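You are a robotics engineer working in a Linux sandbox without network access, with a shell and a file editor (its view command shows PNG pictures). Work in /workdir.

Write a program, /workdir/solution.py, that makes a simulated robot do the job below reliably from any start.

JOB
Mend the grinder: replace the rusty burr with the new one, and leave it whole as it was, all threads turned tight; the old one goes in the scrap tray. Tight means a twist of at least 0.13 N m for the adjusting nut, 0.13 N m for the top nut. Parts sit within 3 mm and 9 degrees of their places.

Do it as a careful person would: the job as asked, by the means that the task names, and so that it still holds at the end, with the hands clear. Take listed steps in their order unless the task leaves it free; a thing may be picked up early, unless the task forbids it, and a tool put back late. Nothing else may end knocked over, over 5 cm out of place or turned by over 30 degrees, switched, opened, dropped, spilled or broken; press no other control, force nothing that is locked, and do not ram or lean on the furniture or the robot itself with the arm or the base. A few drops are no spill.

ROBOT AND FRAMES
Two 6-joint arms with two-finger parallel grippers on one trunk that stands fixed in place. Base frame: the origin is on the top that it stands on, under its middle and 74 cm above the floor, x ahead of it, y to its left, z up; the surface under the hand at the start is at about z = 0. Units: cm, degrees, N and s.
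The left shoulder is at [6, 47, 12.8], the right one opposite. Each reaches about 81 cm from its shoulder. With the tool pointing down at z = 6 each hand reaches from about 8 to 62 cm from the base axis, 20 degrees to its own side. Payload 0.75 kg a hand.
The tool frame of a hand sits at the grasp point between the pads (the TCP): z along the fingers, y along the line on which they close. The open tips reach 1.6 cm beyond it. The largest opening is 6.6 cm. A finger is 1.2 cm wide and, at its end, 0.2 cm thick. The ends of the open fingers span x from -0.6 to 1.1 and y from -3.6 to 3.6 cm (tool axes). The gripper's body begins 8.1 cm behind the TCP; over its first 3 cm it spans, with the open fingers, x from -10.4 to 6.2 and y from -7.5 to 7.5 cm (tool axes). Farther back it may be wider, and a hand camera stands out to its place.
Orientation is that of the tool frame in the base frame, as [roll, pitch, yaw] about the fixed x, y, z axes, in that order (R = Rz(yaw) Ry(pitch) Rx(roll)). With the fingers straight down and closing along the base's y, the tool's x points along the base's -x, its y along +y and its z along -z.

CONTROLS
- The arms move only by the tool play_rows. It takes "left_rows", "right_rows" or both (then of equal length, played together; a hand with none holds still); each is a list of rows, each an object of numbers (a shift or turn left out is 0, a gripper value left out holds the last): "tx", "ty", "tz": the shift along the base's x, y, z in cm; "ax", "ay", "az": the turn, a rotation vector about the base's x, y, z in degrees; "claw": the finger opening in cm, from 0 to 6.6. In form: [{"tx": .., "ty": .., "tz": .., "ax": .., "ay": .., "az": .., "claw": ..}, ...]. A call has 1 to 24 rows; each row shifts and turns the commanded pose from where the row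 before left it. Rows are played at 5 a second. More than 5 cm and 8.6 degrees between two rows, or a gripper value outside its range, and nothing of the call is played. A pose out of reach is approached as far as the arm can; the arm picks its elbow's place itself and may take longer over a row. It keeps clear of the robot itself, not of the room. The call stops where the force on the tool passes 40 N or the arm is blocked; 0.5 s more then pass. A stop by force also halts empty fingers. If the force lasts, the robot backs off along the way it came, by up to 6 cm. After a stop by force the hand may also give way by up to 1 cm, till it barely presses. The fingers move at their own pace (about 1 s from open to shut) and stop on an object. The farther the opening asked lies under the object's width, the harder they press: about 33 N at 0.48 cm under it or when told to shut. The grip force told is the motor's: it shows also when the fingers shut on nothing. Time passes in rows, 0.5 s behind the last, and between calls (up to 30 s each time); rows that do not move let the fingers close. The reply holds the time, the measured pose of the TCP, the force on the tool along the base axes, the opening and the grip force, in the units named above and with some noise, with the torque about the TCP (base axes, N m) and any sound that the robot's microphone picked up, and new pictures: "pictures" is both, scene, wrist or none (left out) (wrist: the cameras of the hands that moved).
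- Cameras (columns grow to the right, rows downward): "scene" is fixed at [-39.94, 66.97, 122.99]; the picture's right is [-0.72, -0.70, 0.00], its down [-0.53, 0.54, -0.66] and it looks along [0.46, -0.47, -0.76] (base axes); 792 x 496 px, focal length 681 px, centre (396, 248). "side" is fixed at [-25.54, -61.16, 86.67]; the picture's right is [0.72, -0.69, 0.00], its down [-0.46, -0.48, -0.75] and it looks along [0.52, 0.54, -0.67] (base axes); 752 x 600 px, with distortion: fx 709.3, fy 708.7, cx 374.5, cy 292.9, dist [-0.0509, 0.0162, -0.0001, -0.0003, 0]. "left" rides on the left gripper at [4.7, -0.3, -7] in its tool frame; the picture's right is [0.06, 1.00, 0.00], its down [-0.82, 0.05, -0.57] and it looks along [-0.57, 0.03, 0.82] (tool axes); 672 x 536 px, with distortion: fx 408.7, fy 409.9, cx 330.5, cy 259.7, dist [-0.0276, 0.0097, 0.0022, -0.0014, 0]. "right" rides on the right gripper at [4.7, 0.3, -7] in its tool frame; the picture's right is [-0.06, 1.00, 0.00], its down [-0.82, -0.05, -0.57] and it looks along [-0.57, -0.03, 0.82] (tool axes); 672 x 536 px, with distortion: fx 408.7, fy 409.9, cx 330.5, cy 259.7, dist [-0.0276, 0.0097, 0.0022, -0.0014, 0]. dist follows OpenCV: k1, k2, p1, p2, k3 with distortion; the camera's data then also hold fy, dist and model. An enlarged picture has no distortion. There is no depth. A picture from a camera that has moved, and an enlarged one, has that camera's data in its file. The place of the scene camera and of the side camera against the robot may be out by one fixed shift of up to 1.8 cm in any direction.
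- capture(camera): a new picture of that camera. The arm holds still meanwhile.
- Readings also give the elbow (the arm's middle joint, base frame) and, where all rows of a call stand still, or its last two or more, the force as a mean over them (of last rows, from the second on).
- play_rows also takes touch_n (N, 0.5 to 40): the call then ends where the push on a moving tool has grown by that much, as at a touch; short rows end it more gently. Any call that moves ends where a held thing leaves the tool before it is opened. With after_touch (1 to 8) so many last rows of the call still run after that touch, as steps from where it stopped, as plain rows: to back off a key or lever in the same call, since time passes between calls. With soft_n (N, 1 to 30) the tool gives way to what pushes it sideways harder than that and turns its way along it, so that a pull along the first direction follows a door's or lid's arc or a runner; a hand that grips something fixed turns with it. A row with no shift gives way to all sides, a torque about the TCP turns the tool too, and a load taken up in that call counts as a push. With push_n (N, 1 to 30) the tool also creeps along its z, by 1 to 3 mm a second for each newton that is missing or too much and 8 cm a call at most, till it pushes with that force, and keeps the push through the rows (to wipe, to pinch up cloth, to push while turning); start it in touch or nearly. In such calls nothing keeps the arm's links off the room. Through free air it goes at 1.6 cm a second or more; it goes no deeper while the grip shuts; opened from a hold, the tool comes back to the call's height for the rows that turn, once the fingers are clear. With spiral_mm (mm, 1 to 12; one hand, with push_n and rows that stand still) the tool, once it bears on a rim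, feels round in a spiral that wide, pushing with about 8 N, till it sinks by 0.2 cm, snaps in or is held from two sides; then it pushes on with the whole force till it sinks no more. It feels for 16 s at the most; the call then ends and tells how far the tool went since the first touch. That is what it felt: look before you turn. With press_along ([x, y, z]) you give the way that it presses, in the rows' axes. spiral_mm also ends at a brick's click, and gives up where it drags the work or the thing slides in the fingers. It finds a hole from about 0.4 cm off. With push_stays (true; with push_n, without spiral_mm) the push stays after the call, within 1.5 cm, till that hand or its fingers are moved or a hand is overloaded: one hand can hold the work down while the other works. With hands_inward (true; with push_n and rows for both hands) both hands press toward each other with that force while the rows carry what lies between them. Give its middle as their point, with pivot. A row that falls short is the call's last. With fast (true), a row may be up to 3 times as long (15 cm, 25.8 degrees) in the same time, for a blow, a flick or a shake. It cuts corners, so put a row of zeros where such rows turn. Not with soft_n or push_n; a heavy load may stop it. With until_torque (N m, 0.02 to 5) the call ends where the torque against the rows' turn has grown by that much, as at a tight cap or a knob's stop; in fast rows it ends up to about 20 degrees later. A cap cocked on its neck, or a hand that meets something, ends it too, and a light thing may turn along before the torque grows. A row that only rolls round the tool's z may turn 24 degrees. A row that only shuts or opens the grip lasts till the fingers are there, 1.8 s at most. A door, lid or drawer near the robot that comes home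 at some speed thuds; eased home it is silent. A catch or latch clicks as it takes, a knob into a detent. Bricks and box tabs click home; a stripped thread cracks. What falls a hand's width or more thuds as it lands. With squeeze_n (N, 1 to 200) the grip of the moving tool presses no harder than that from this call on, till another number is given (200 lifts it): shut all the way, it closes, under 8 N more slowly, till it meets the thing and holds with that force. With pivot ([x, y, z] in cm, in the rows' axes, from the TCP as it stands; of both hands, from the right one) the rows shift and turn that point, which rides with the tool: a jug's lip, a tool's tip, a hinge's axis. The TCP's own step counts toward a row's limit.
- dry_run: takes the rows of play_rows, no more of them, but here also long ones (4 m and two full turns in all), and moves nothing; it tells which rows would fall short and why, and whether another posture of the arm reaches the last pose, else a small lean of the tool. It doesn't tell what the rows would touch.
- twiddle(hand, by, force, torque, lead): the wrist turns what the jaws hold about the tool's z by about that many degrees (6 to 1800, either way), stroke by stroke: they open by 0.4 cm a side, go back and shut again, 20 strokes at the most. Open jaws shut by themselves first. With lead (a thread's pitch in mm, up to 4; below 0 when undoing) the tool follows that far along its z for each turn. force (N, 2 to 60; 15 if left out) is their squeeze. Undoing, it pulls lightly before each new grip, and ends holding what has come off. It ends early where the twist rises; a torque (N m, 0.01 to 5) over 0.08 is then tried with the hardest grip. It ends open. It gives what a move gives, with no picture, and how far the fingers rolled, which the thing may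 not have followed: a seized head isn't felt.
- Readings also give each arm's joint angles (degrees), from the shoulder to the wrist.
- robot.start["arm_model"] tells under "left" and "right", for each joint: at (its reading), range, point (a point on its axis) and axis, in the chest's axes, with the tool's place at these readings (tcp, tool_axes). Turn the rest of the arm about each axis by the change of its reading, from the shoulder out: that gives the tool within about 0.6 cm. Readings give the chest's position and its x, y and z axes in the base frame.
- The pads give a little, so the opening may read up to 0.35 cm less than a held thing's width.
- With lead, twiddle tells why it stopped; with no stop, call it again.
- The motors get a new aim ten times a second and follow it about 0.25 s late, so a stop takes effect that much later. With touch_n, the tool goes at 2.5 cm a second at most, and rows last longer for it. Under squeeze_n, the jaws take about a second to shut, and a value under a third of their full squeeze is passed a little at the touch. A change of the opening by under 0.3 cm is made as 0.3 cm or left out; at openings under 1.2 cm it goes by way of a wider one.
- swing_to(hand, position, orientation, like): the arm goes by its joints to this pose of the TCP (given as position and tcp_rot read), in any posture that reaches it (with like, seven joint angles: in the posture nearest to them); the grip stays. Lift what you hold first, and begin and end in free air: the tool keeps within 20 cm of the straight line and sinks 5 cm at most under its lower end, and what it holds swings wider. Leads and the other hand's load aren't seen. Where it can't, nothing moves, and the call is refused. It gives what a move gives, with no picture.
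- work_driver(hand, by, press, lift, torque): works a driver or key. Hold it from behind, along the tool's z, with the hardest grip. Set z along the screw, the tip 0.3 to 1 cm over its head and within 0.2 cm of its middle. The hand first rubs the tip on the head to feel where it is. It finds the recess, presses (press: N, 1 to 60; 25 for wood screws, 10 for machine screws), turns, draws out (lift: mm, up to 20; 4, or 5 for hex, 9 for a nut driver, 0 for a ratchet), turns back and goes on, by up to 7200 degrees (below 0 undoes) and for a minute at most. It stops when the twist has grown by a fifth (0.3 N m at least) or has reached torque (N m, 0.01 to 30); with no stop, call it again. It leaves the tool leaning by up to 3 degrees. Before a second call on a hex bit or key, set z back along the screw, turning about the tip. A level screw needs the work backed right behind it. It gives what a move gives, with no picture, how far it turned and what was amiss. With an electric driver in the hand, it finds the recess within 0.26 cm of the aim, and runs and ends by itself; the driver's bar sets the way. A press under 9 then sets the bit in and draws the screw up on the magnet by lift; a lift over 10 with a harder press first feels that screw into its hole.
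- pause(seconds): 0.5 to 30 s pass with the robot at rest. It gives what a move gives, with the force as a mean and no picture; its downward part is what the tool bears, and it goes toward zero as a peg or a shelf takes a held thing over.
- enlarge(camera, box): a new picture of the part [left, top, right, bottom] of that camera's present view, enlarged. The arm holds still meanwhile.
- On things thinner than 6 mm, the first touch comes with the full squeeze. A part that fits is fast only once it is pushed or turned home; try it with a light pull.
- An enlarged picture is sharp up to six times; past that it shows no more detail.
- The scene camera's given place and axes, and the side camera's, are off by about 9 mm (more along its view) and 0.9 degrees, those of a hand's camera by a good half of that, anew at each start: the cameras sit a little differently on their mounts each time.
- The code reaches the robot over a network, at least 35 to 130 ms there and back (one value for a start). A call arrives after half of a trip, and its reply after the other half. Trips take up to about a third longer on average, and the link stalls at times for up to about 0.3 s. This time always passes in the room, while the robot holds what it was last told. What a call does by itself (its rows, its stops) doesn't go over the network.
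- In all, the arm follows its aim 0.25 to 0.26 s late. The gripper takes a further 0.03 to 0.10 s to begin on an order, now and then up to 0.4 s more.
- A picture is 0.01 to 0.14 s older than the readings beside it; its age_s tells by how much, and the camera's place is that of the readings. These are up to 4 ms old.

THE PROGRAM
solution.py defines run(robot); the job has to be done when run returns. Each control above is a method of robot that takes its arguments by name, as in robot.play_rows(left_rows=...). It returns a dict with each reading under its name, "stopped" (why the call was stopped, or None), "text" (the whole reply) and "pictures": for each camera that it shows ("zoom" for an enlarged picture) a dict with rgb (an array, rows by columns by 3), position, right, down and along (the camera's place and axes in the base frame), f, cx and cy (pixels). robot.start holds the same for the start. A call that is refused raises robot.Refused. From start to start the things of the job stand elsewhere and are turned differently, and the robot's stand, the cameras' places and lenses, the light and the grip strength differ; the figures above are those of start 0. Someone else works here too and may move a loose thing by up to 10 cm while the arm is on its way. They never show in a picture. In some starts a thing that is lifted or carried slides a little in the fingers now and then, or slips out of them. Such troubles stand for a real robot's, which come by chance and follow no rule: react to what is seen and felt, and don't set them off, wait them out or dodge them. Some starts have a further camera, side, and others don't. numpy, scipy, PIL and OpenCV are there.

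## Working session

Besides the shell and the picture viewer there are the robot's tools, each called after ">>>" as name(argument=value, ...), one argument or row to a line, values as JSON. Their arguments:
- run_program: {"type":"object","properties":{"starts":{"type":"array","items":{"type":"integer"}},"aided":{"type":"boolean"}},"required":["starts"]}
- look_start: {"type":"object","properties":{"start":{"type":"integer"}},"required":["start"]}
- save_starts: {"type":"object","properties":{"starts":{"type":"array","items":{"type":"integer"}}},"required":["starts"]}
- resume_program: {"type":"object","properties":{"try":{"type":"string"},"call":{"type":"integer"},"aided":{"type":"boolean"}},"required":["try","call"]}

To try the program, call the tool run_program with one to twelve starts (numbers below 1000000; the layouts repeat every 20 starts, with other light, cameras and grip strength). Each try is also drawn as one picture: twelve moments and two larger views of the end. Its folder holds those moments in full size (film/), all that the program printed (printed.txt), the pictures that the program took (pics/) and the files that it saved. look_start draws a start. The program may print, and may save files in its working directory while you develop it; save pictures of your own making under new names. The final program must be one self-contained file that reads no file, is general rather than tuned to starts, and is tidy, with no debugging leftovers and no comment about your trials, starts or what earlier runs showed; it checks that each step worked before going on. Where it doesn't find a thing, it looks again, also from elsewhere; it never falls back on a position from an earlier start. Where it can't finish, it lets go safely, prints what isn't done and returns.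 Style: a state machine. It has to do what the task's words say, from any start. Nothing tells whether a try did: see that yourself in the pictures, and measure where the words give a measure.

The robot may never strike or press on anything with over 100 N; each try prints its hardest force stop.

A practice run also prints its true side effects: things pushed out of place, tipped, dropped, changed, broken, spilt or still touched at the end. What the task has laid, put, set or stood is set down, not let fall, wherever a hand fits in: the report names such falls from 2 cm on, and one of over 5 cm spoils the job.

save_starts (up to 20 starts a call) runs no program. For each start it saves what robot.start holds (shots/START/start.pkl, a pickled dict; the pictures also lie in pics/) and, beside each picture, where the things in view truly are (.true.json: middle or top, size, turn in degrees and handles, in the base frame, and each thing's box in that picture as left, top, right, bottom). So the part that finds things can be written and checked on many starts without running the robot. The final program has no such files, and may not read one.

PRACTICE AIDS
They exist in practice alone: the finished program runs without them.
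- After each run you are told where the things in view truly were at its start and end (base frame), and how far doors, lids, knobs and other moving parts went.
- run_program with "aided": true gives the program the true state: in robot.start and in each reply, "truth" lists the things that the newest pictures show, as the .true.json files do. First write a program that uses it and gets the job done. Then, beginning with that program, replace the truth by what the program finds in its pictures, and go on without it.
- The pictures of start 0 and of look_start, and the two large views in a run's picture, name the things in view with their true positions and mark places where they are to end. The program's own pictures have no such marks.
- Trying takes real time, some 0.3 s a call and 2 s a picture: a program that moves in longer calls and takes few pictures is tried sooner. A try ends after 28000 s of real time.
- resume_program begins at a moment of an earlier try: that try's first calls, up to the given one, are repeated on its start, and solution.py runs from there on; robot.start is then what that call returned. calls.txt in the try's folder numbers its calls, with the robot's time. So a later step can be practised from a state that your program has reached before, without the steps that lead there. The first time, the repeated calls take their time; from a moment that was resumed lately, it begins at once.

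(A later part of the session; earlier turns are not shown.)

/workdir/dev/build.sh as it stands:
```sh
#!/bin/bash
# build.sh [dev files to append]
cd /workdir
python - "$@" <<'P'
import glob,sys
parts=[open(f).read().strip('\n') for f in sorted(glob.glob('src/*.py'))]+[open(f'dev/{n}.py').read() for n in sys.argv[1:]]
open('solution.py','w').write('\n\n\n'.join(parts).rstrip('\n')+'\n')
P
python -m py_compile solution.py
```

```bash
cd /workdir && cat src/f_scene.py src/g_plan.py; cat dev/trace.py
```

```text
# ---------------------------------------------------------------- what is where

MIDDLE, EXTENT = np.array([20.0, 0.0]), 45      # the part of the table that is mapped
CELLS = lattice(MIDDLE, EXTENT, 1)


class Shot(namedtuple('Shot', 'arm q view front')):
    """A hand camera's picture with the arm's posture and what was in the hand."""

    @property
    def camera(self):
        return self.arm.forward(self.q + self.arm.offsets) @ self.arm.mount


class Scene:
    """What is known of the grinder, the loose things and the table, and how it is found out."""

    def __init__(self, arms):
        self.arms = arms
        self.calibration = Calibration(arms)
        self.stack = {name: PARTS[name].seat for name in ['rusty burr', *UPPER_PARTS]}
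        self.lying = {name: upright(*MIDDLE) for name in ('tray', 'burr')}
        self.missing = set(self.lying)
        self.held = None
        self.bare = None

    @property
    def grinder(self):
        return self.calibration.grinder

    @property
    def top(self):
        return [None, *self.stack][-1]

    @property
    def scrapped(self):
        """Whether the rusty burr lies in the tray."""
        burr, tray = self.lying.get('rusty burr'), self.lying['tray']
        return burr is not None and 'rusty burr' not in self.missing and np.abs((inv(tray) @ burr)[:2, 3]).max() < 4.5

    def on_shaft(self, z, yaw=0.0):
        return self.grinder @ upright(0, 0, z, yaw)

    def front(self, arm):
        """What rides in front of the arm's camera."""
        held = [] if arm.hold is None else [(shape_of(self.held), inv(arm.mount) @ arm.hold)]
        return [*held, arm.hand()]

    def shoot(self, arm):
        return Shot(arm, arm.q, arm.look(), self.front(arm))

    def shown(self, arm, tool, solids, pose):
        """How much of that body's outline the camera would show with the tool there."""
        return Outline(arm.lens, [(solids, inv(tool @ arm.mount) @ pose), *self.front(arm)], traced=[0]).weight.sum()

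    def open_view(self, arm, tool, solids, pose):
        """The nearest tool pose beside the given one from which the held part leaves enough of that body in view."""
        ahead, left = heading(facing(tool)), heading(facing(tool) + 90)
        tools = [tool] + [shifted(tool, (*(y * left - 2 * ahead), 0)) for y in (5, -5, 8, -8, 11, -11)]
        shown = [self.shown(arm, T, solids, pose) for T in tools]
        enough = min(150, 0.85 * max(shown))
        order = sorted(range(len(tools)), key=lambda k: (-min(shown[k], enough), (k + 1) // 2, -arm.spare(tools[k])))
        return next(tools[k] for k in order if k == 0 or arm.allows(tools[k]))

    def obstacles(self, *without):
        solids = TRUNK + placed(grinder_shape(self.stack), self.grinder)
        for name in set(self.lying) - self.missing - set(without):
            solids += placed(shape_of(name), self.lying[name])
        return columns(solids)

    # ---- the first survey

    def fit_mount(self, arm, shots):
        """Finds how the camera sits on the hand from the fingers, which alone stay dark in all its pictures."""
        view = copy(shots[0].view)
        view.rgb = np.max([shot.view.rgb for shot in shots], 0)
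        fit = best(Fit(view, *arm.hand(), spread(0.5, 0.5, 0.6, 0.3, 0.3, 0.3), reach) for reach in (70, 40))
        if not sound(fit, 0.85):
            raise Trouble(f'the {arm.side} fingers are not to be made out')
        self.calibration.set_mount(arm, inv(fit.pose))

    def guess_grinder(self, views):
        """Places the grinder where most of the (view, camera) pairs show a red patch as large as its cover."""
        places = [place for view, camera in views for area, place in red_patches(view, camera, 11.5)
                  if 35 < area < 110 and np.abs(place - MIDDLE).max() < EXTENT]
        if not places:
            raise Trouble('the grinder is not in sight')
        groups = [[other for other in places if norm(other - place) < 6] for place in places]
        self.calibration.place_grinder(upright(*np.median(max(groups, key=len), 0)), 3)

    def calibrate(self, arm, first):
        """Takes a picture of the grinder at rest and learns the arm's errors from it."""
        shot = self.shoot(arm)
        fit = self.match(shot, grinder_shape(self.stack), 7, 48 if first else 18)
        if first:
            self.calibration.place_grinder(shot.camera @ fit.pose, 3)
        self.calibration.update(arm, fit)
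        return shot

    def find_crank(self, shots):
        """Turns the grinder's frame by quarters till its x runs along the crank."""
        def evidence(yaw):
            total = 0
            for shot in shots:
                grinder = inv(shot.camera) @ self.grinder
                fit = Fit(shot.view, PARTS['crank'].shape, grinder @ upright(0, 0, self.stack['crank'], yaw),
                          spread(0.1, 0.1, 0.1, 1, 1, 2), 6, [(BODY, grinder)], shot.front)
                total += (fit.hit - 0.5).sum()
            return total

        self.calibration.state[-1] += max((0, 90, 180, 270), key=evidence)

    def chart(self, shots):
        """Marks the cells that show the table's own colour in any picture, or are taken up by known things."""
        bare = cKDTree(self.obstacles()[:, :2]).query(CELLS)[0] < 4
        for arm in self.arms:
            cells, colours = [], []
            for shot in (shot for shot in shots if shot.arm is arm):
                seen = apply(inv(shot.camera), np.c_[CELLS, np.zeros(len(CELLS))])
                pixels = shot.view.project(seen)
                near = norm(CELLS - shot.camera[:2, 3], axis=1) < EXTENT
                cells.append(np.flatnonzero(shot.view.inside(pixels, 3) & (seen[:, 2] > 5) & near))
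                colours.append(shot.view.sample(pixels[cells[-1]] + lattice((0, 0), 2, 2)[:, None]).mean(0))
            cells, colours = np.concatenate(cells), log_colour(np.concatenate(colours))
            off = colours - np.median(colours[likeness(colours, 'black') < 0.35], 0)
            bare[cells[(norm(off[:, 1:], axis=1) < 0.06) & (np.abs(off[:, 0]) < 0.3)]] = True
        self.bare = binary_closing(bare.reshape(2 * EXTENT + 1, -1), np.ones((3, 3)))

    def bar(self, place):
        self.bare &= (norm(CELLS - place, axis=1) > 4).reshape(self.bare.shape)

    # ---- the grinder

    def match(self, shot, solids, reach, swing):
        """Fits the grinder where it is expected or, failing that, within that reach and swing of there."""
        pose, covariance = self.calibration.predict(shot.arm)
        covariance = 4 * covariance + spread(0.1, 0.1, 0.1, 0.3, 0.3, 0.5)
        fits = [Fit(shot.view, solids, pose, covariance, 12, before=shot.front)]
        if not sound(best(fits, 60), 0.75):
            yaws = yaw_of(self.grinder) + np.arange(-swing, swing + 1, 6)
            poses = sweep(shot.view, shot.camera, solids, self.grinder[:3, 3], reach, yaws, shot.front)
            fits += [Fit(shot.view, solids, inv(shot.camera) @ pose, spread(1, 1, 1, 4, 4, 4), 18, before=shot.front)
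                     for pose in poses[:4]]
        fit = best(fits, 60)
        if not sound(fit, 0.6):
            raise Trouble('the grinder is not where it was')
        return fit

    def sight(self, arm, unsure=None, afresh=False):
        """Looks at the grinder and, if enough of it is in view, corrects its place against the arm."""
        shot, solids = self.shoot(arm), grinder_shape(self.stack, unsure)
        if self.shown(arm, arm.pose, solids, self.grinder) > 80:
            fit = self.match(shot, solids, *((12, 36) if afresh else (3, 12)))
            change = twist_of(inv(self.grinder) @ shot.camera @ fit.pose)
            self.calibration.loosen(0.03 + 0.5 * norm(change[:2]), 0.1 + 0.5 * abs(change[5]))
            self.calibration.update(arm, fit)
        return shot

    def gauge(self, arm):
        """Looks at the grinder and measures how high its top part sits. False if the part is not on the shaft."""
        name, part = self.top, PARTS[self.top]
        shot = self.sight(arm, unsure=name)
        grinder = inv(shot.camera) @ self.grinder
        below = grinder_shape({other: z for other, z in self.stack.items() if other != name})

        def fit_at(z):
            return Fit(shot.view, part.shape, grinder @ frame((0, 0, z), (0, part.droop, 0)),
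                       spread(0.05, 0.05, 0.3, 2, 3, 6), 8 + part.droop,
                       [(below, grinder)], [(shaft_above(z + part.height), grinder), *shot.front])

        fit = best([fit_at(self.stack[name])])
        if not sound(fit, 0.7):
            fit = best(map(fit_at, [self.stack[name], *np.arange(part.seat, CLEAR, 0.4)]))
        if sound(fit, 0.5):
            self.stack[name] = (inv(grinder) @ fit.pose)[2, 3]
        return sound(fit, 0.5)

    def rise(self, arm, most):
        """How far the grinder has come off the table with a hand that has risen by the most."""
        shot = self.shoot(arm)
        pose, covariance = self.calibration.predict(arm)
        covariance = 4 * covariance + spread(0.2, 0.2, 0.3, 1, 1, 1)
        fit = best((Fit(shot.view, grinder_shape(self.stack), pose @ upright(0, 0, z), covariance, 10,
                        before=shot.front) for z in (0, most / 2, most)), least=80)
        return (inv(pose) @ fit.pose)[2, 3] if sound(fit, 0.6) else 0.0

    # ---- loose things

    def spot(self, name, shot, reach, support):
        """Takes the thing to lie where the picture shows it, within reach of its last place. False if it doesn't."""
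        shape, period, last = shape_of(name), period_of(name), self.lying[name]
        front = shot.front + [(grinder_shape(self.stack), inv(shot.camera) @ self.grinder)] * (reach > 15)
        step = min(22.5, 70 / radius_of(shape))
        yaws = yaw_of(last) + np.arange(-period / 2, period / 2 + 1, step)
        others = [pose[:2, 3] for other, pose in self.lying.items() if other not in (name, 'tray', *self.missing)]
        poses = [pose for pose in sweep(shot.view, shot.camera, shape, last[:3, 3], reach, yaws, front)
                 if name == 'tray' or all(norm(pose[:2, 3] - place) > 2 for place in others)]
        fit = best((Fit(shot.view, shape, inv(shot.camera) @ pose, spread(0.4, 0.4, 0.25, 0.5, 0.5, 10), 7,
                        before=front) for pose in poses[:4]), least=min(10 * radius_of(shape), 45))
        if sound(fit, support):
            self.lying[name] = levelled(shot.camera @ fit.pose)
            self.missing.discard(name)
        return sound(fit, support)

    def locate(self, arm, name):
        """Finds a thing on the table under the hand. False if it lies so differently that plans have to change."""
        shot, last = self.shoot(arm), self.lying[name]
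        if not (self.spot(name, shot, 2, 0.65) or self.spot(name, shot, 12, 0.75)):
            self.missing.add(name)
            raise Trouble(f'the {name} is not where it was')
        change = twist_of(inv(last) @ self.lying[name])
        return norm(change[:2]) < 1.5 and abs(change[5]) < 10

    def measure_hold(self, arm, closely=False):
        """Measures how the part sits in the fingers."""
        part = PARTS[self.held]
        if not arm.grips(part.width):
            raise Trouble(f'the {self.held} is not held as it should be')
        view, prior = arm.look(), spread(0.3, 0.3, 0.3, 4, 4, 4)

        def fit_after(x=0.0, z=0.0, tilt=0.0):
            slide = frame(PADS + (x, 0, z), (0, tilt, 0)) @ frame(-PADS)
            return Fit(view, part.shape, inv(arm.mount) @ slide @ arm.hold, prior, 14, before=[arm.hand()])

        fit = best([fit_after()])
        if not sound(fit, 0.75):
            fit = best(fit_after(x, z, tilt) for x in (0, -0.5, 0.5) for z in (0, 0.5) for tilt in (0, -12, 12))
        if sound(fit, 0.5) and closely:
            half = view.size / 5
            middle = np.clip(view.project(apply(fit.pose, (0, 0, 0.7 * part.height))), half, view.size - half)
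            fit = best([Fit(arm.look([*(middle - half), *(middle + half)]), part.shape, fit.pose,
                            inv(inv(prior) + 0.3 * fit.information), 8, before=[arm.hand()])])
        if sound(fit, 0.5):
            arm.hold = arm.mount @ fit.pose

    def take(self, arm, name, pose):
        self.held, arm.hold = name, inv(arm.pose) @ pose
        self.stack.pop(name, None)
        self.lying.pop(name, None)

    def put_on(self, name, z):
        self.stack[name] = z
        self.lying.pop(name, None)
        self.missing.discard(name)

    def lose(self, name, pose):
        """The part has to be looked for, below that pose first."""
        self.stack.pop(name, None)
        self.lying[name] = upright(*pose[:2, 3], 0, yaw_of(pose))
        self.missing.add(name)

    def let_go(self, arm):
        """The name and the pose of the part that leaves the hand."""
        name, pose = self.held, arm.pose @ arm.hold
        self.held = arm.hold = None
        return name, pose


# ---------------------------------------------------------------- choosing grips and places

SPARE_OPENING = 1.4     # how much wider than a part the fingers stand on their way round it
DETOUR = 6.0            # the awkwardness that is worth handing a part to the other arm


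class Planner:
    """Weighs the ways to hold, fit and put down one part by how awkward they are for an arm."""

    def __init__(self, scene, name):
        self.scene, self.name, self.part = scene, name, PARTS[name]
        self.obstacles = scene.obstacles(name, *['tray'] * (name == 'rusty burr'))
        self.room = distance_transform_edt(scene.bare) - distance_transform_edt(~scene.bare)

    def room_at(self, points):
        """How far these places are from whatever is not known to be bare table."""
        return map_coordinates(self.room, (points[:, :2] - MIDDLE + EXTENT).T[::-1], order=1, mode='nearest')

    def strain(self, arm, tool, on_table=True):
        """Infinite where the pose is out of reach or the hand would strike something."""
        if not arm.reaches(tool):
            return np.inf
        balls = arm.balls(tool, self.part.width + SPARE_OPENING)
        low = balls[balls[:, 2] - balls[:, 3] < TRAVEL]
        cost = (arm.attitude(tool)[2] / 160) ** 2 + tilt_of(tool) / 6 + 0.2 * max(0, 4 - arm.spare(tool))
        cost += 0.5 * np.clip(low[:, 3] + 2 - self.room_at(low), 0, 10).max(initial=0)
        if not on_table:
            return cost
        apart = balls[:, None, :3] - self.obstacles
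        apart[..., 2] = np.maximum(apart[..., 2], 0)
        clearance = (norm(apart, axis=2).min(1) - balls[:, 3]).min()
        return cost + max(0, 2.5 - clearance) ** 2 if clearance > 0.3 else np.inf

    def holds(self):
        """Poses of the part in the hand, each with its drawback. The crank's arm is best kept in view."""
        leans = (0, 4, 8, 12, -6, -12) if self.part.tips > 1 else (0, 4)
        faces = np.arange(-45, 46, 15) if self.part.period == 360 else np.arange(0, 360, 15)
        for face in faces:
            for lean in leans:
                tool = pointing_down((0, 0, self.part.tips + TIPS - PADS[2]), face, lean) @ frame(-PADS)
                yield inv(tool), abs(face) / 40 * (self.part.period == 360)

    def along_shaft(self, arm, hold, yaw):
        tools = [self.scene.on_shaft(z, yaw) @ inv(hold) for z in (CLEAR, self.part.seat)]
        return max(self.strain(arm, tool, False) for tool in tools) if arm.reaches(tools[0]) else np.inf

    def goal(self, arm, hold):
        """The cost and the yaw of the best way to bring the held part to where it is to end, turned as it was."""
        if self.name == 'rusty burr':
            middle = self.scene.lying['tray'][:2, 3]
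            return min((self.strain(arm, upright(*middle, TRAY_FLOOR, yaw) @ inv(hold)), yaw)
                       for yaw in range(0, 360, 30))
        turned = 1.5 * (self.name in ('collar', 'cover'))
        return min((self.along_shaft(arm, hold, yaw) + turned * (yaw != 0), yaw)
                   for yaw in range(0, 360, self.part.period or 30))

    def lift_off(self, arm):
        """The best hold for taking the part off the shaft."""
        options = [(self.along_shaft(arm, hold, 0) + drawback, hold) for hold, drawback in self.holds()]
        options = sorted((option for option in options if option[0] < np.inf), key=lambda option: option[0])
        if not options:
            raise Trouble(f'the {self.name} is out of reach')
        if self.name == 'rusty burr':
            options = [(cost + min(self.goal(arm, hold)[0], DETOUR), hold) for cost, hold in options[:30]]
        return min(options, key=lambda option: option[0])[1]

    def pick_ups(self, arms, detour):
        """Arms and holds for taking the part from the table, best first."""
        options = []
        for arm in arms:
            for hold, drawback in self.holds():
                cost = self.strain(arm, self.scene.lying[self.name] @ inv(hold)) + drawback
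                options += [(cost + min(self.goal(arm, hold)[0], detour), arm, hold)] if cost < np.inf else []
        return [(arm, hold) for cost, arm, hold in sorted(options, key=lambda option: option[0]) if cost < np.inf]

    def parkings(self, arm, partner=None):
        """Poses on bare table for the held part, best first. Those that both arms reach are kept for handing over."""
        spots = lattice(MIDDLE, EXTENT, 2)
        spots = spots[(spots[:, 0] > 0) & (self.room_at(spots) > 3)]
        stretch = np.max([norm(spots - each.shoulder[:2], axis=1) for each in (arm, partner or arm)], 0)
        remoteness = 0.06 * np.abs(stretch - 33) + 0.02 * norm(spots - self.scene.grinder[:2, 3], axis=1)
        if not partner:
            remoteness += 1.5 * np.all([norm(spots - each.shoulder[:2], axis=1) < 60 for each in self.scene.arms], 0)
        others, foot = cKDTree(self.scene.obstacles()[:, :2]), columns(self.part.shape)
        upright_holds = [hold for hold, _ in self.holds() if tilt_of(hold) < 1][::2]
        options = []
        for k in np.argsort(remoteness):
            if len(options) > 8 and remoteness[k] > min(cost for cost, _ in options):
                break
            here = []
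            for yaw in range(0, 360, 45):
                pose = upright(*spots[k], 0, yaw)
                taken = apply(pose, foot)
                gap = min(others.query(taken[:, :2])[0].min(), self.room_at(taken).min())
                if gap > 3:
                    here.append((0.3 * max(0, 7 - gap) + self.strain(arm, pose @ inv(arm.hold)), pose))
            cost, pose = min(here, key=lambda option: option[0], default=(np.inf, None))
            if partner and cost < np.inf:
                cost += min(self.strain(partner, pose @ inv(hold)) for hold in upright_holds)
            options += [(cost + remoteness[k], pose)] if cost < np.inf else []
        return [pose for _, pose in sorted(options, key=lambda option: option[0])]


# ---- dev tracing (not part of the final program)
import sys as _sys
np.set_printoptions(precision=2,suppress=True,linewidth=250)
_N={'cover':'hopper cover','collar':'locking collar','crank':'grinder crank','tray':'boxmill scrap'}
class _T: job=None; fits=[]; f=None; pic=0
def _truth(name):
    for _,_,_,r in _T.job.robot.log[::-1]:
        if r.get('truth'):
            for t in r['truth']:
                if t['name']==_N.get(name,name): return 'T[%s z%s y%s t%s]'%(t.get('centre',t.get('top'))[:2],t.get('foot_top_z',[0])[0],t['yaw'],t.get('tilt'))
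            return 'T[unseen]'
    return ''
def _log(*a):
    print('%4d %4.0f'%(_T.job.robot.n,_T.job.arm.reply['time']),*a,file=_T.f,flush=True)
_best=best
def best(fits,least=8):
    f=_best(fits,least); _T.fits.append(f); return f
def _sup(k): return ' '.join('%.2f/%d'%(f.support,len(f.hit)) if f else '-' for f in _T.fits[k:])
def _wrap(cls,name,before,after):
    f=getattr(cls,name)
    def g(self,*a,**k):
        del _T.fits[:-40]; mark=object(); n0=_T.job.robot.n; b=before(self,*a,**k); keep=_T.fits; _T.fits=[]; r='RAISED'
        try: r=f(self,*a,**k); return r
        finally: _log(after(self,r,b,n0,*a,**k),_sup(0)); _T.fits=keep
    setattr(cls,name,g)
_no=lambda *a,**k:None
def _pz(T): return '%s y%.0f t%.1f'%(T[:3,3],yaw_of(T),tilt_of(T))
def _forces(arm,n0,key='_wrist_force',i=2,fmt='%.0f'): return ' '.join(fmt%r[arm.side+key][i] for n,_,_,r in _T.job.robot.log[n0+1:] if arm.side+key in r)
for _n in 'survey search inspect unscrew lift_off fit_on screw_on park scrap pick_up recover take_stock give_up'.split():
    def _b(s,n=_n): _log('==',n,s.scene.held or (s.due if n=='pick_up' else s.scene.top)); return s.scene.held
    _wrap(Job,_n,_b,lambda s,r,b,n0,n=_n:'-- %s %s %s grinder %s %s'%(n,s.arm.side,repr(_sys.exc_info()[1]) if r=='RAISED' else '',s.scene.calibration.state[24:],_truth('grinder')))
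_wrap(Arm,'creep',_no,lambda s,r,b,n0,t,*a,**k:'  creep %s to %.2f miss %s Fz %s Fxy %s'%(r,apply(s.pose,s.point)[2],s.miss(t),_forces(s,n0),s.force[:2]))
_wrap(Arm,'settle',_no,lambda s,r,b,n0,t,*a,**k:'  settle n%d miss %s'%(_T.job.robot.n-n0,s.miss(t)))
_wrap(Arm,'allows',_no,lambda s,r,b,n0,t:'  allows %s %s'%(r,t[:3,3]))
_wrap(Job,'close',_no,lambda s,r,b,n0,name:'  close w%.2f g%.0f F%s roll %.0f'%(s.arm.opening,s.arm.reply[s.arm.side+'_grip_force'],s.arm.force,s.arm.roll))
_wrap(Job,'tighten',_no,lambda s,r,b,n0,idle:'  tighten %s idle %.2f Mz %s'%(r,idle,_forces(s.arm,n0,'_moment',2,'%.2f')))
_wrap(Scene,'sight',lambda s,a,**k:inv(a.camera)@s.on_shaft(17),lambda s,r,b,n0,a,**k:'  sight d%s'%twist_of(inv(b)@inv(a.camera)@s.on_shaft(17)))
_wrap(Scene,'calibrate',_no,lambda s,r,b,n0,a,first:'  cal %s %s %s'%(a.side,a.offsets,s.calibration.state[24:]))
_wrap(Scene,'fit_mount',_no,lambda s,r,b,n0,a,sh:'  mount')
_wrap(Scene,'gauge',_no,lambda s,r,b,n0,a:'  gauge %s %s %.2f %s'%(s.top,r,s.stack[s.top],_truth(s.top)))
_wrap(Scene,'rise',_no,lambda s,r,b,n0,a,m:'  rise %s %s %s'%(r if r=='RAISED' else round(r,2),_truth('grinder'),_truth(s.held)))
_wrap(Scene,'spot',lambda s,n,*a:s.lying[n],lambda s,r,b,n0,n,sh,reach,sup:'  spot %s r%d %s %s d%s %s'%(n,reach,r,_pz(s.lying[n]),twist_of(inv(b)@s.lying[n])[[0,1,2,5]],_truth(n)))
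_wrap(Scene,'measure_hold',lambda s,a,**k:a.hold,lambda s,r,b,n0,a,**k:'  hold%s d%s on %s %s'%('!'*len(k),twist_of(inv(b)@a.hold),_pz(inv(s.grinder)@a.pose@a.hold),_truth(s.held)))
def run(robot):
    _T.f=open('log.txt','w'); _T.job=Job(Rec(robot)); _T.job.run()
```

```bash
cd /workdir && bash dev/build.sh rec trace && wc -l solution.py; df -h /workdir | tail -1; du -sh runs
```

```text
1690 solution.py
/dev/vda        252G  2.4G   79G   3% /
860M	runs
```

>>> run_program(
  starts=[0,8,13,14,4,7,9,1],
  aided=true,
)

```text
start 0: the program ran to its end; ended at 1448 s after 1335 calls; force stops 0; side effects: none; picture: runs/023_start0/film.png
truly, at the start (base frame, cm): grinder middle [15.9, 7.7, 9.3], turned -92.0 degrees; burr middle [11.8, -3.3, 1.8], turned 29.0 degrees; hopper cover middle [16.2, 7.6, 12.2], turned -92.0 degrees; locking collar middle [16.2, 7.6, 15.5], turned -92.0 degrees; grinder crank middle [16.0, 3.4, 17.9], turned -92.0 degrees; adjusting nut middle [16.2, 7.6, 14.6], turned -92.0 degrees; top nut middle [16.2, 7.6, 18.4], turned -92.0 degrees; boxmill scrap top [14.9, -13.3, 0.4], turned -94.0 degrees; leaflet middle [35.8, 32.9, 13.3], turned -87.0 degrees
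truly, at the end (base frame, cm): grinder middle [16.2, 7.9, 9.3], turned -90.0 degrees; burr middle [16.5, 7.9, 10.0], turned 0.0 degrees; hopper cover middle [16.5, 7.8, 12.2], turned -89.0 degrees; locking collar middle [16.4, 7.9, 15.5], turned -92.0 degrees; grinder crank middle [16.1, 3.7, 17.9], turned -95.0 degrees; adjusting nut middle [16.4, 7.9, 14.6], turned -110.0 degrees; top nut middle [16.4, 7.9, 18.4], turned -112.0 degrees; rusty burr middle [14.8, -13.0, 2.2], turned 91.0 degrees; boxmill scrap top [14.9, -13.3, 0.4], turned -93.0 degrees; leaflet middle [35.9, 33.4, 13.3], turned -87.0 degrees; scrap tray middle [14.9, -13.3, 1.1], turned -93.0 degrees
Trouble: the top nut is not where it was.
The grinder is whole with its new burr, both nuts are tight, and the rusty burr is in the tray.

start 8: the program ran to its end; ended at 1819 s after 1745 calls; force stops 0; side effects: none; picture: runs/023_start8/film.png
truly, at the start (base frame, cm): grinder middle [34.2, -3.6, 9.3], turned -94.0 degrees; burr middle [24.2, -15.9, 1.8], turned 143.0 degrees; hopper cover middle [34.5, -3.6, 12.2], turned -94.0 degrees; locking collar middle [34.5, -3.6, 15.5], turned -94.0 degrees; grinder crank middle [34.2, -7.8, 17.9], turned -94.0 degrees; adjusting nut middle [34.5, -3.6, 14.6], turned -94.0 degrees; top nut middle [34.5, -3.6, 18.4], turned -94.0 degrees; boxmill scrap top [35.0, -20.0, 0.4], turned -90.0 degrees; scrap tray middle [35.0, -20.0, 1.1], turned -90.0 degrees; leaflet middle [56.6, 40.6, 13.3], turned -81.0 degrees
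truly, at the end (base frame, cm): grinder middle [34.8, -4.8, 9.3], turned -103.0 degrees; burr middle [35.1, -4.9, 10.0], turned 168.0 degrees; hopper cover middle [35.1, -4.9, 12.2], turned -103.0 degrees; locking collar middle [35.1, -4.9, 15.5], turned 75.0 degrees; grinder crank middle [33.7, -8.9, 17.9], turned -108.0 degrees; adjusting nut middle [35.1, -4.9, 14.6], turned -137.0 degrees; top nut middle [35.1, -4.9, 18.4], turned -35.0 degrees; rusty burr middle [35.1, -20.0, 2.2], turned -122.0 degrees; boxmill scrap top [35.0, -20.0, 0.4], turned -90.0 degrees; leaflet middle [56.6, 40.6, 13.3], turned -81.0 degrees; scrap tray middle [35.0, -20.0, 1.1], turned -90.0 degrees
Trouble: the right arm did not get through (stopped in row 7 (right hand): the held thing left the tool; the commanded pose is now the measured one).
Trouble: the right arm did not get through (stopped in row 1 (right hand): the held thing left the tool; the commanded pose is now the measured one).
Trouble: the collar is not where it was.
Trouble: the crank is not where it was.
Trouble: the crank is not where it was.
Trouble: the crank is not where it was.
Trouble: the crank is not where it was.
Trouble: the right arm did not get through (stopped in row 4 (right hand): the held thing left the tool; the commanded pose is now the measured one).
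The grinder is whole with its new burr, both nuts are tight, and the rusty burr is in the tray.

start 13: the program ran to its end; ended at 1305 s after 1237 calls; force stops 0; side effects: none; picture: runs/023_start13/film.png
truly, at the start (base frame, cm): grinder middle [13.7, -11.7, 9.3], turned -82.0 degrees; burr middle [39.1, -13.9, 1.8], turned 168.0 degrees; hopper cover middle [14.0, -11.7, 12.2], turned -82.0 degrees; locking collar middle [14.0, -11.7, 15.5], turned -82.0 degrees; grinder crank middle [14.6, -15.9, 17.9], turned -82.0 degrees; adjusting nut middle [14.0, -11.7, 14.6], turned -82.0 degrees; top nut middle [14.0, -11.7, 18.4], turned -82.0 degrees; boxmill scrap top [29.1, -27.0, 0.4], turned -88.0 degrees; scrap tray middle [29.1, -27.0, 1.1], turned -88.0 degrees; leaflet middle [51.7, 21.3, 13.3], turned -78.0 degrees
truly, at the end (base frame, cm): grinder middle [13.9, -12.0, 9.3], turned -84.0 degrees; burr middle [14.2, -11.9, 10.0], turned -174.0 degrees; hopper cover middle [14.3, -11.9, 12.2], turned -89.0 degrees; locking collar middle [14.2, -11.9, 15.5], turned -86.0 degrees; grinder crank middle [14.2, -16.2, 17.9], turned -90.0 degrees; adjusting nut middle [14.2, -11.9, 14.6], turned -106.0 degrees; top nut middle [14.2, -11.9, 18.4], turned -111.0 degrees; rusty burr middle [29.3, -27.0, 2.2], turned -121.0 degrees; boxmill scrap top [29.1, -27.0, 0.4], turned -88.0 degrees; scrap tray middle [29.1, -27.0, 1.1], turned -88.0 degrees; leaflet middle [51.7, 21.3, 13.3], turned -78.0 degrees
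The grinder is whole with its new burr, both nuts are tight, and the rusty burr is in the tray.

start 14: the program ran to its end; ended at 1503 s after 1484 calls; force stops 0; side effects: none; picture: runs/023_start14/film.png
truly, at the start (base frame, cm): grinder middle [21.7, 15.0, 9.3], turned -53.0 degrees; burr middle [8.3, -1.8, 1.8], turned 14.0 degrees; hopper cover middle [21.9, 15.2, 12.2], turned -53.0 degrees; locking collar middle [21.9, 15.2, 15.5], turned -53.0 degrees; grinder crank middle [24.5, 11.8, 17.9], turned -53.0 degrees; adjusting nut middle [21.9, 15.2, 14.6], turned -53.0 degrees; top nut middle [21.9, 15.2, 18.4], turned -53.0 degrees; boxmill scrap top [22.4, -4.9, 0.4], turned 117.0 degrees; leaflet middle [52.2, 25.6, 13.3], turned -100.0 degrees
truly, at the end (base frame, cm): grinder middle [21.8, 15.0, 9.3], turned -54.0 degrees; burr middle [22.0, 15.2, 10.0], turned -54.0 degrees; hopper cover middle [22.0, 15.1, 12.2], turned -53.0 degrees; locking collar middle [22.0, 15.1, 15.5], turned -56.0 degrees; grinder crank middle [24.2, 11.5, 17.9], turned -59.0 degrees; adjusting nut middle [22.0, 15.1, 14.6], turned -102.0 degrees; top nut middle [22.0, 15.1, 18.4], turned -67.0 degrees; rusty burr middle [23.1, -5.1, 2.2], turned -60.0 degrees; boxmill scrap top [22.4, -4.9, 0.4], turned 117.0 degrees; leaflet middle [52.2, 25.6, 13.3], turned -100.0 degrees
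Trouble: the left arm did not get through (stopped in row 8 (left hand): the held thing left the tool; the commanded pose is now the measured one).
Trouble: the crank is not where it was.
The grinder is whole with its new burr, both nuts are tight, and the rusty burr is in the tray.

start 4: the program ran to its end; ended at 1387 s after 1277 calls; force stops 0; side effects: none; picture: runs/023_start4/film.png
truly, at the start (base frame, cm): grinder middle [21.2, 11.1, 9.3], turned -152.0 degrees; burr middle [9.1, -4.2, 1.8], turned -40.0 degrees; hopper cover middle [21.3, 10.9, 12.2], turned -152.0 degrees; locking collar middle [21.3, 10.9, 15.5], turned -152.0 degrees; grinder crank middle [17.5, 8.9, 17.9], turned -152.0 degrees; adjusting nut middle [21.3, 10.9, 14.6], turned -152.0 degrees; top nut middle [21.3, 10.9, 18.4], turned -152.0 degrees; boxmill scrap top [16.9, -16.1, 0.4], turned -171.0 degrees; leaflet middle [47.9, 35.2, 13.3], turned -97.0 degrees
truly, at the end (base frame, cm): grinder middle [21.3, 11.2, 9.3], turned -152.0 degrees; burr middle [21.5, 10.9, 10.0], turned -61.0 degrees; hopper cover middle [21.4, 11.0, 12.2], turned -149.0 degrees; locking collar middle [21.4, 11.0, 15.5], turned -156.0 degrees; grinder crank middle [17.5, 9.3, 17.9], turned -158.0 degrees; adjusting nut middle [21.4, 10.9, 14.6], turned -161.0 degrees; top nut middle [21.4, 10.9, 18.4], turned 154.0 degrees; rusty burr middle [16.9, -16.1, 2.2], turned 92.0 degrees; boxmill scrap top [16.9, -16.1, 0.4], turned -171.0 degrees; leaflet middle [47.9, 35.2, 13.3], turned -97.0 degrees; scrap tray middle [16.9, -16.1, 1.1], turned -171.0 degrees
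The grinder is whole with its new burr, both nuts are tight, and the rusty burr is in the tray.

start 7: the program ran to its end; ended at 1533 s after 1493 calls; force stops 0; side effects: none; picture: runs/023_start7/film.png
truly, at the start (base frame, cm): grinder middle [16.4, 1.1, 9.3], turned -131.0 degrees; burr middle [17.0, -19.6, 1.8], turned 140.0 degrees; hopper cover middle [16.7, 0.9, 12.2], turned -131.0 degrees; locking collar middle [16.7, 0.9, 15.5], turned -131.0 degrees; grinder crank middle [13.9, -2.3, 17.9], turned -131.0 degrees; adjusting nut middle [16.7, 0.9, 14.6], turned -131.0 degrees; top nut middle [16.7, 0.9, 18.4], turned -131.0 degrees; boxmill scrap top [30.0, -20.0, 0.4], turned -90.0 degrees; scrap tray middle [30.0, -20.0, 1.1], turned -90.0 degrees; leaflet middle [47.4, 27.9, 13.3], turned -97.0 degrees
truly, at the end (base frame, cm): grinder middle [15.7, 1.6, 9.3], turned -142.0 degrees; burr middle [15.9, 1.3, 10.0], turned 128.0 degrees; hopper cover middle [16.0, 1.3, 12.2], turned -145.0 degrees; locking collar middle [15.9, 1.4, 15.5], turned -144.0 degrees; grinder crank middle [12.3, -0.8, 17.9], turned -149.0 degrees; adjusting nut middle [15.9, 1.3, 14.6], turned -150.0 degrees; top nut middle [15.9, 1.3, 18.4], turned -123.0 degrees; rusty burr middle [30.2, -19.9, 2.2], turned -90.0 degrees; boxmill scrap top [30.0, -20.0, 0.4], turned -90.0 degrees; leaflet middle [47.4, 27.9, 13.3], turned -97.0 degrees; scrap tray middle [30.0, -20.0, 1.1], turned -90.0 degrees
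Trouble: the top nut is not where it was.
Trouble: the left arm did not get through (stopped in row 4 (left hand): the torque grew by the amount asked; the commanded pose is now the measured one).
Trouble: the left arm did not get through (stopped in row 4 (left hand): the torque grew by the amount asked; the commanded pose is now the measured one).
Trouble: the top nut is not where it was.
The grinder is whole with its new burr, both nuts are tight, and the rusty burr is in the tray.

start 9: the program ran to its end; ended at 1498 s after 1388 calls; force stops 0; side effects: none; picture: runs/023_start9/film.png
truly, at the start (base frame, cm): grinder middle [18.9, 16.6, 9.3], turned -135.0 degrees; burr middle [30.0, -8.0, 1.8], turned 172.0 degrees; hopper cover middle [19.1, 16.4, 12.2], turned -135.0 degrees; locking collar middle [19.1, 16.4, 15.5], turned -135.0 degrees; grinder crank middle [16.1, 13.3, 17.9], turned -135.0 degrees; adjusting nut middle [19.1, 16.4, 14.6], turned -135.0 degrees; top nut middle [19.1, 16.4, 18.4], turned -135.0 degrees; boxmill scrap top [25.0, -20.0, 0.4], turned -90.0 degrees; leaflet middle [46.0, 25.9, 13.3], turned -97.0 degrees; scrap tray middle [25.0, -20.0, 1.1], turned -90.0 degrees
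truly, at the end (base frame, cm): grinder middle [18.9, 16.5, 9.3], turned -134.0 degrees; burr middle [19.1, 16.4, 10.0], turned 44.0 degrees; hopper cover middle [19.2, 16.4, 12.2], turned -135.0 degrees; locking collar middle [19.1, 16.4, 15.5], turned -136.0 degrees; grinder crank middle [15.9, 13.6, 17.9], turned -140.0 degrees; adjusting nut middle [19.1, 16.3, 14.6], turned 176.0 degrees; top nut middle [19.1, 16.3, 18.4], turned -158.0 degrees; rusty burr middle [24.8, -19.7, 2.2], turned 151.0 degrees; boxmill scrap top [25.0, -20.0, 0.4], turned -90.0 degrees; leaflet middle [46.0, 25.9, 13.3], turned -97.0 degrees; scrap tray middle [25.0, -20.0, 1.1], turned -90.0 degrees
Trouble: the left arm did not get through (stopped in row 6 (left hand): the held thing left the tool; the commanded pose is now the measured one).
Trouble: the left arm did not get through (stopped in row 4 (left hand): the held thing left the tool; the commanded pose is now the measured one).
The grinder is whole with its new burr, both nuts are tight, and the rusty burr is in the tray.

start 1: the program ran to its end; ended at 1401 s after 1359 calls; force stops 0; side effects: none; picture: runs/023_start1/film.png
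truly, at the start (base frame, cm): grinder middle [29.5, 10.5, 9.3], turned -43.0 degrees; burr middle [33.4, -6.4, 1.8], turned -171.0 degrees; hopper cover middle [29.7, 10.7, 12.2], turned -43.0 degrees; locking collar middle [29.7, 10.7, 15.5], turned -43.0 degrees; grinder crank middle [32.8, 7.8, 17.9], turned -43.0 degrees; adjusting nut middle [29.7, 10.7, 14.6], turned -43.0 degrees; top nut middle [29.7, 10.7, 18.4], turned -43.0 degrees; boxmill scrap top [35.0, -20.0, 0.4], turned -90.0 degrees; leaflet middle [55.3, 27.4, 13.3], turned -100.0 degrees; scrap tray middle [35.0, -20.0, 1.1], turned -90.0 degrees
truly, at the end (base frame, cm): grinder middle [29.5, 10.6, 9.3], turned -43.0 degrees; burr middle [29.7, 10.8, 10.0], turned -133.0 degrees; hopper cover middle [29.7, 10.8, 12.2], turned -42.0 degrees; locking collar middle [29.7, 10.8, 15.5], turned -47.0 degrees; grinder crank middle [32.4, 7.6, 17.9], turned -49.0 degrees; adjusting nut middle [29.6, 10.8, 14.6], turned -68.0 degrees; top nut middle [29.6, 10.8, 18.4], turned -30.0 degrees; rusty burr middle [34.9, -20.0, 2.2], turned -89.0 degrees; boxmill scrap top [35.0, -20.0, 0.4], turned -90.0 degrees; scrap tray middle [35.0, -20.0, 1.1], turned -90.0 degrees; leaflet middle [55.3, 27.4, 13.3], turned -100.0 degrees
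Trouble: the left arm did not get through (stopped in row 11 (left hand): the torque grew by the amount asked; the commanded pose is now the measured one).
The grinder is whole with its new burr, both nuts are tight, and the rusty burr is in the tray.
```

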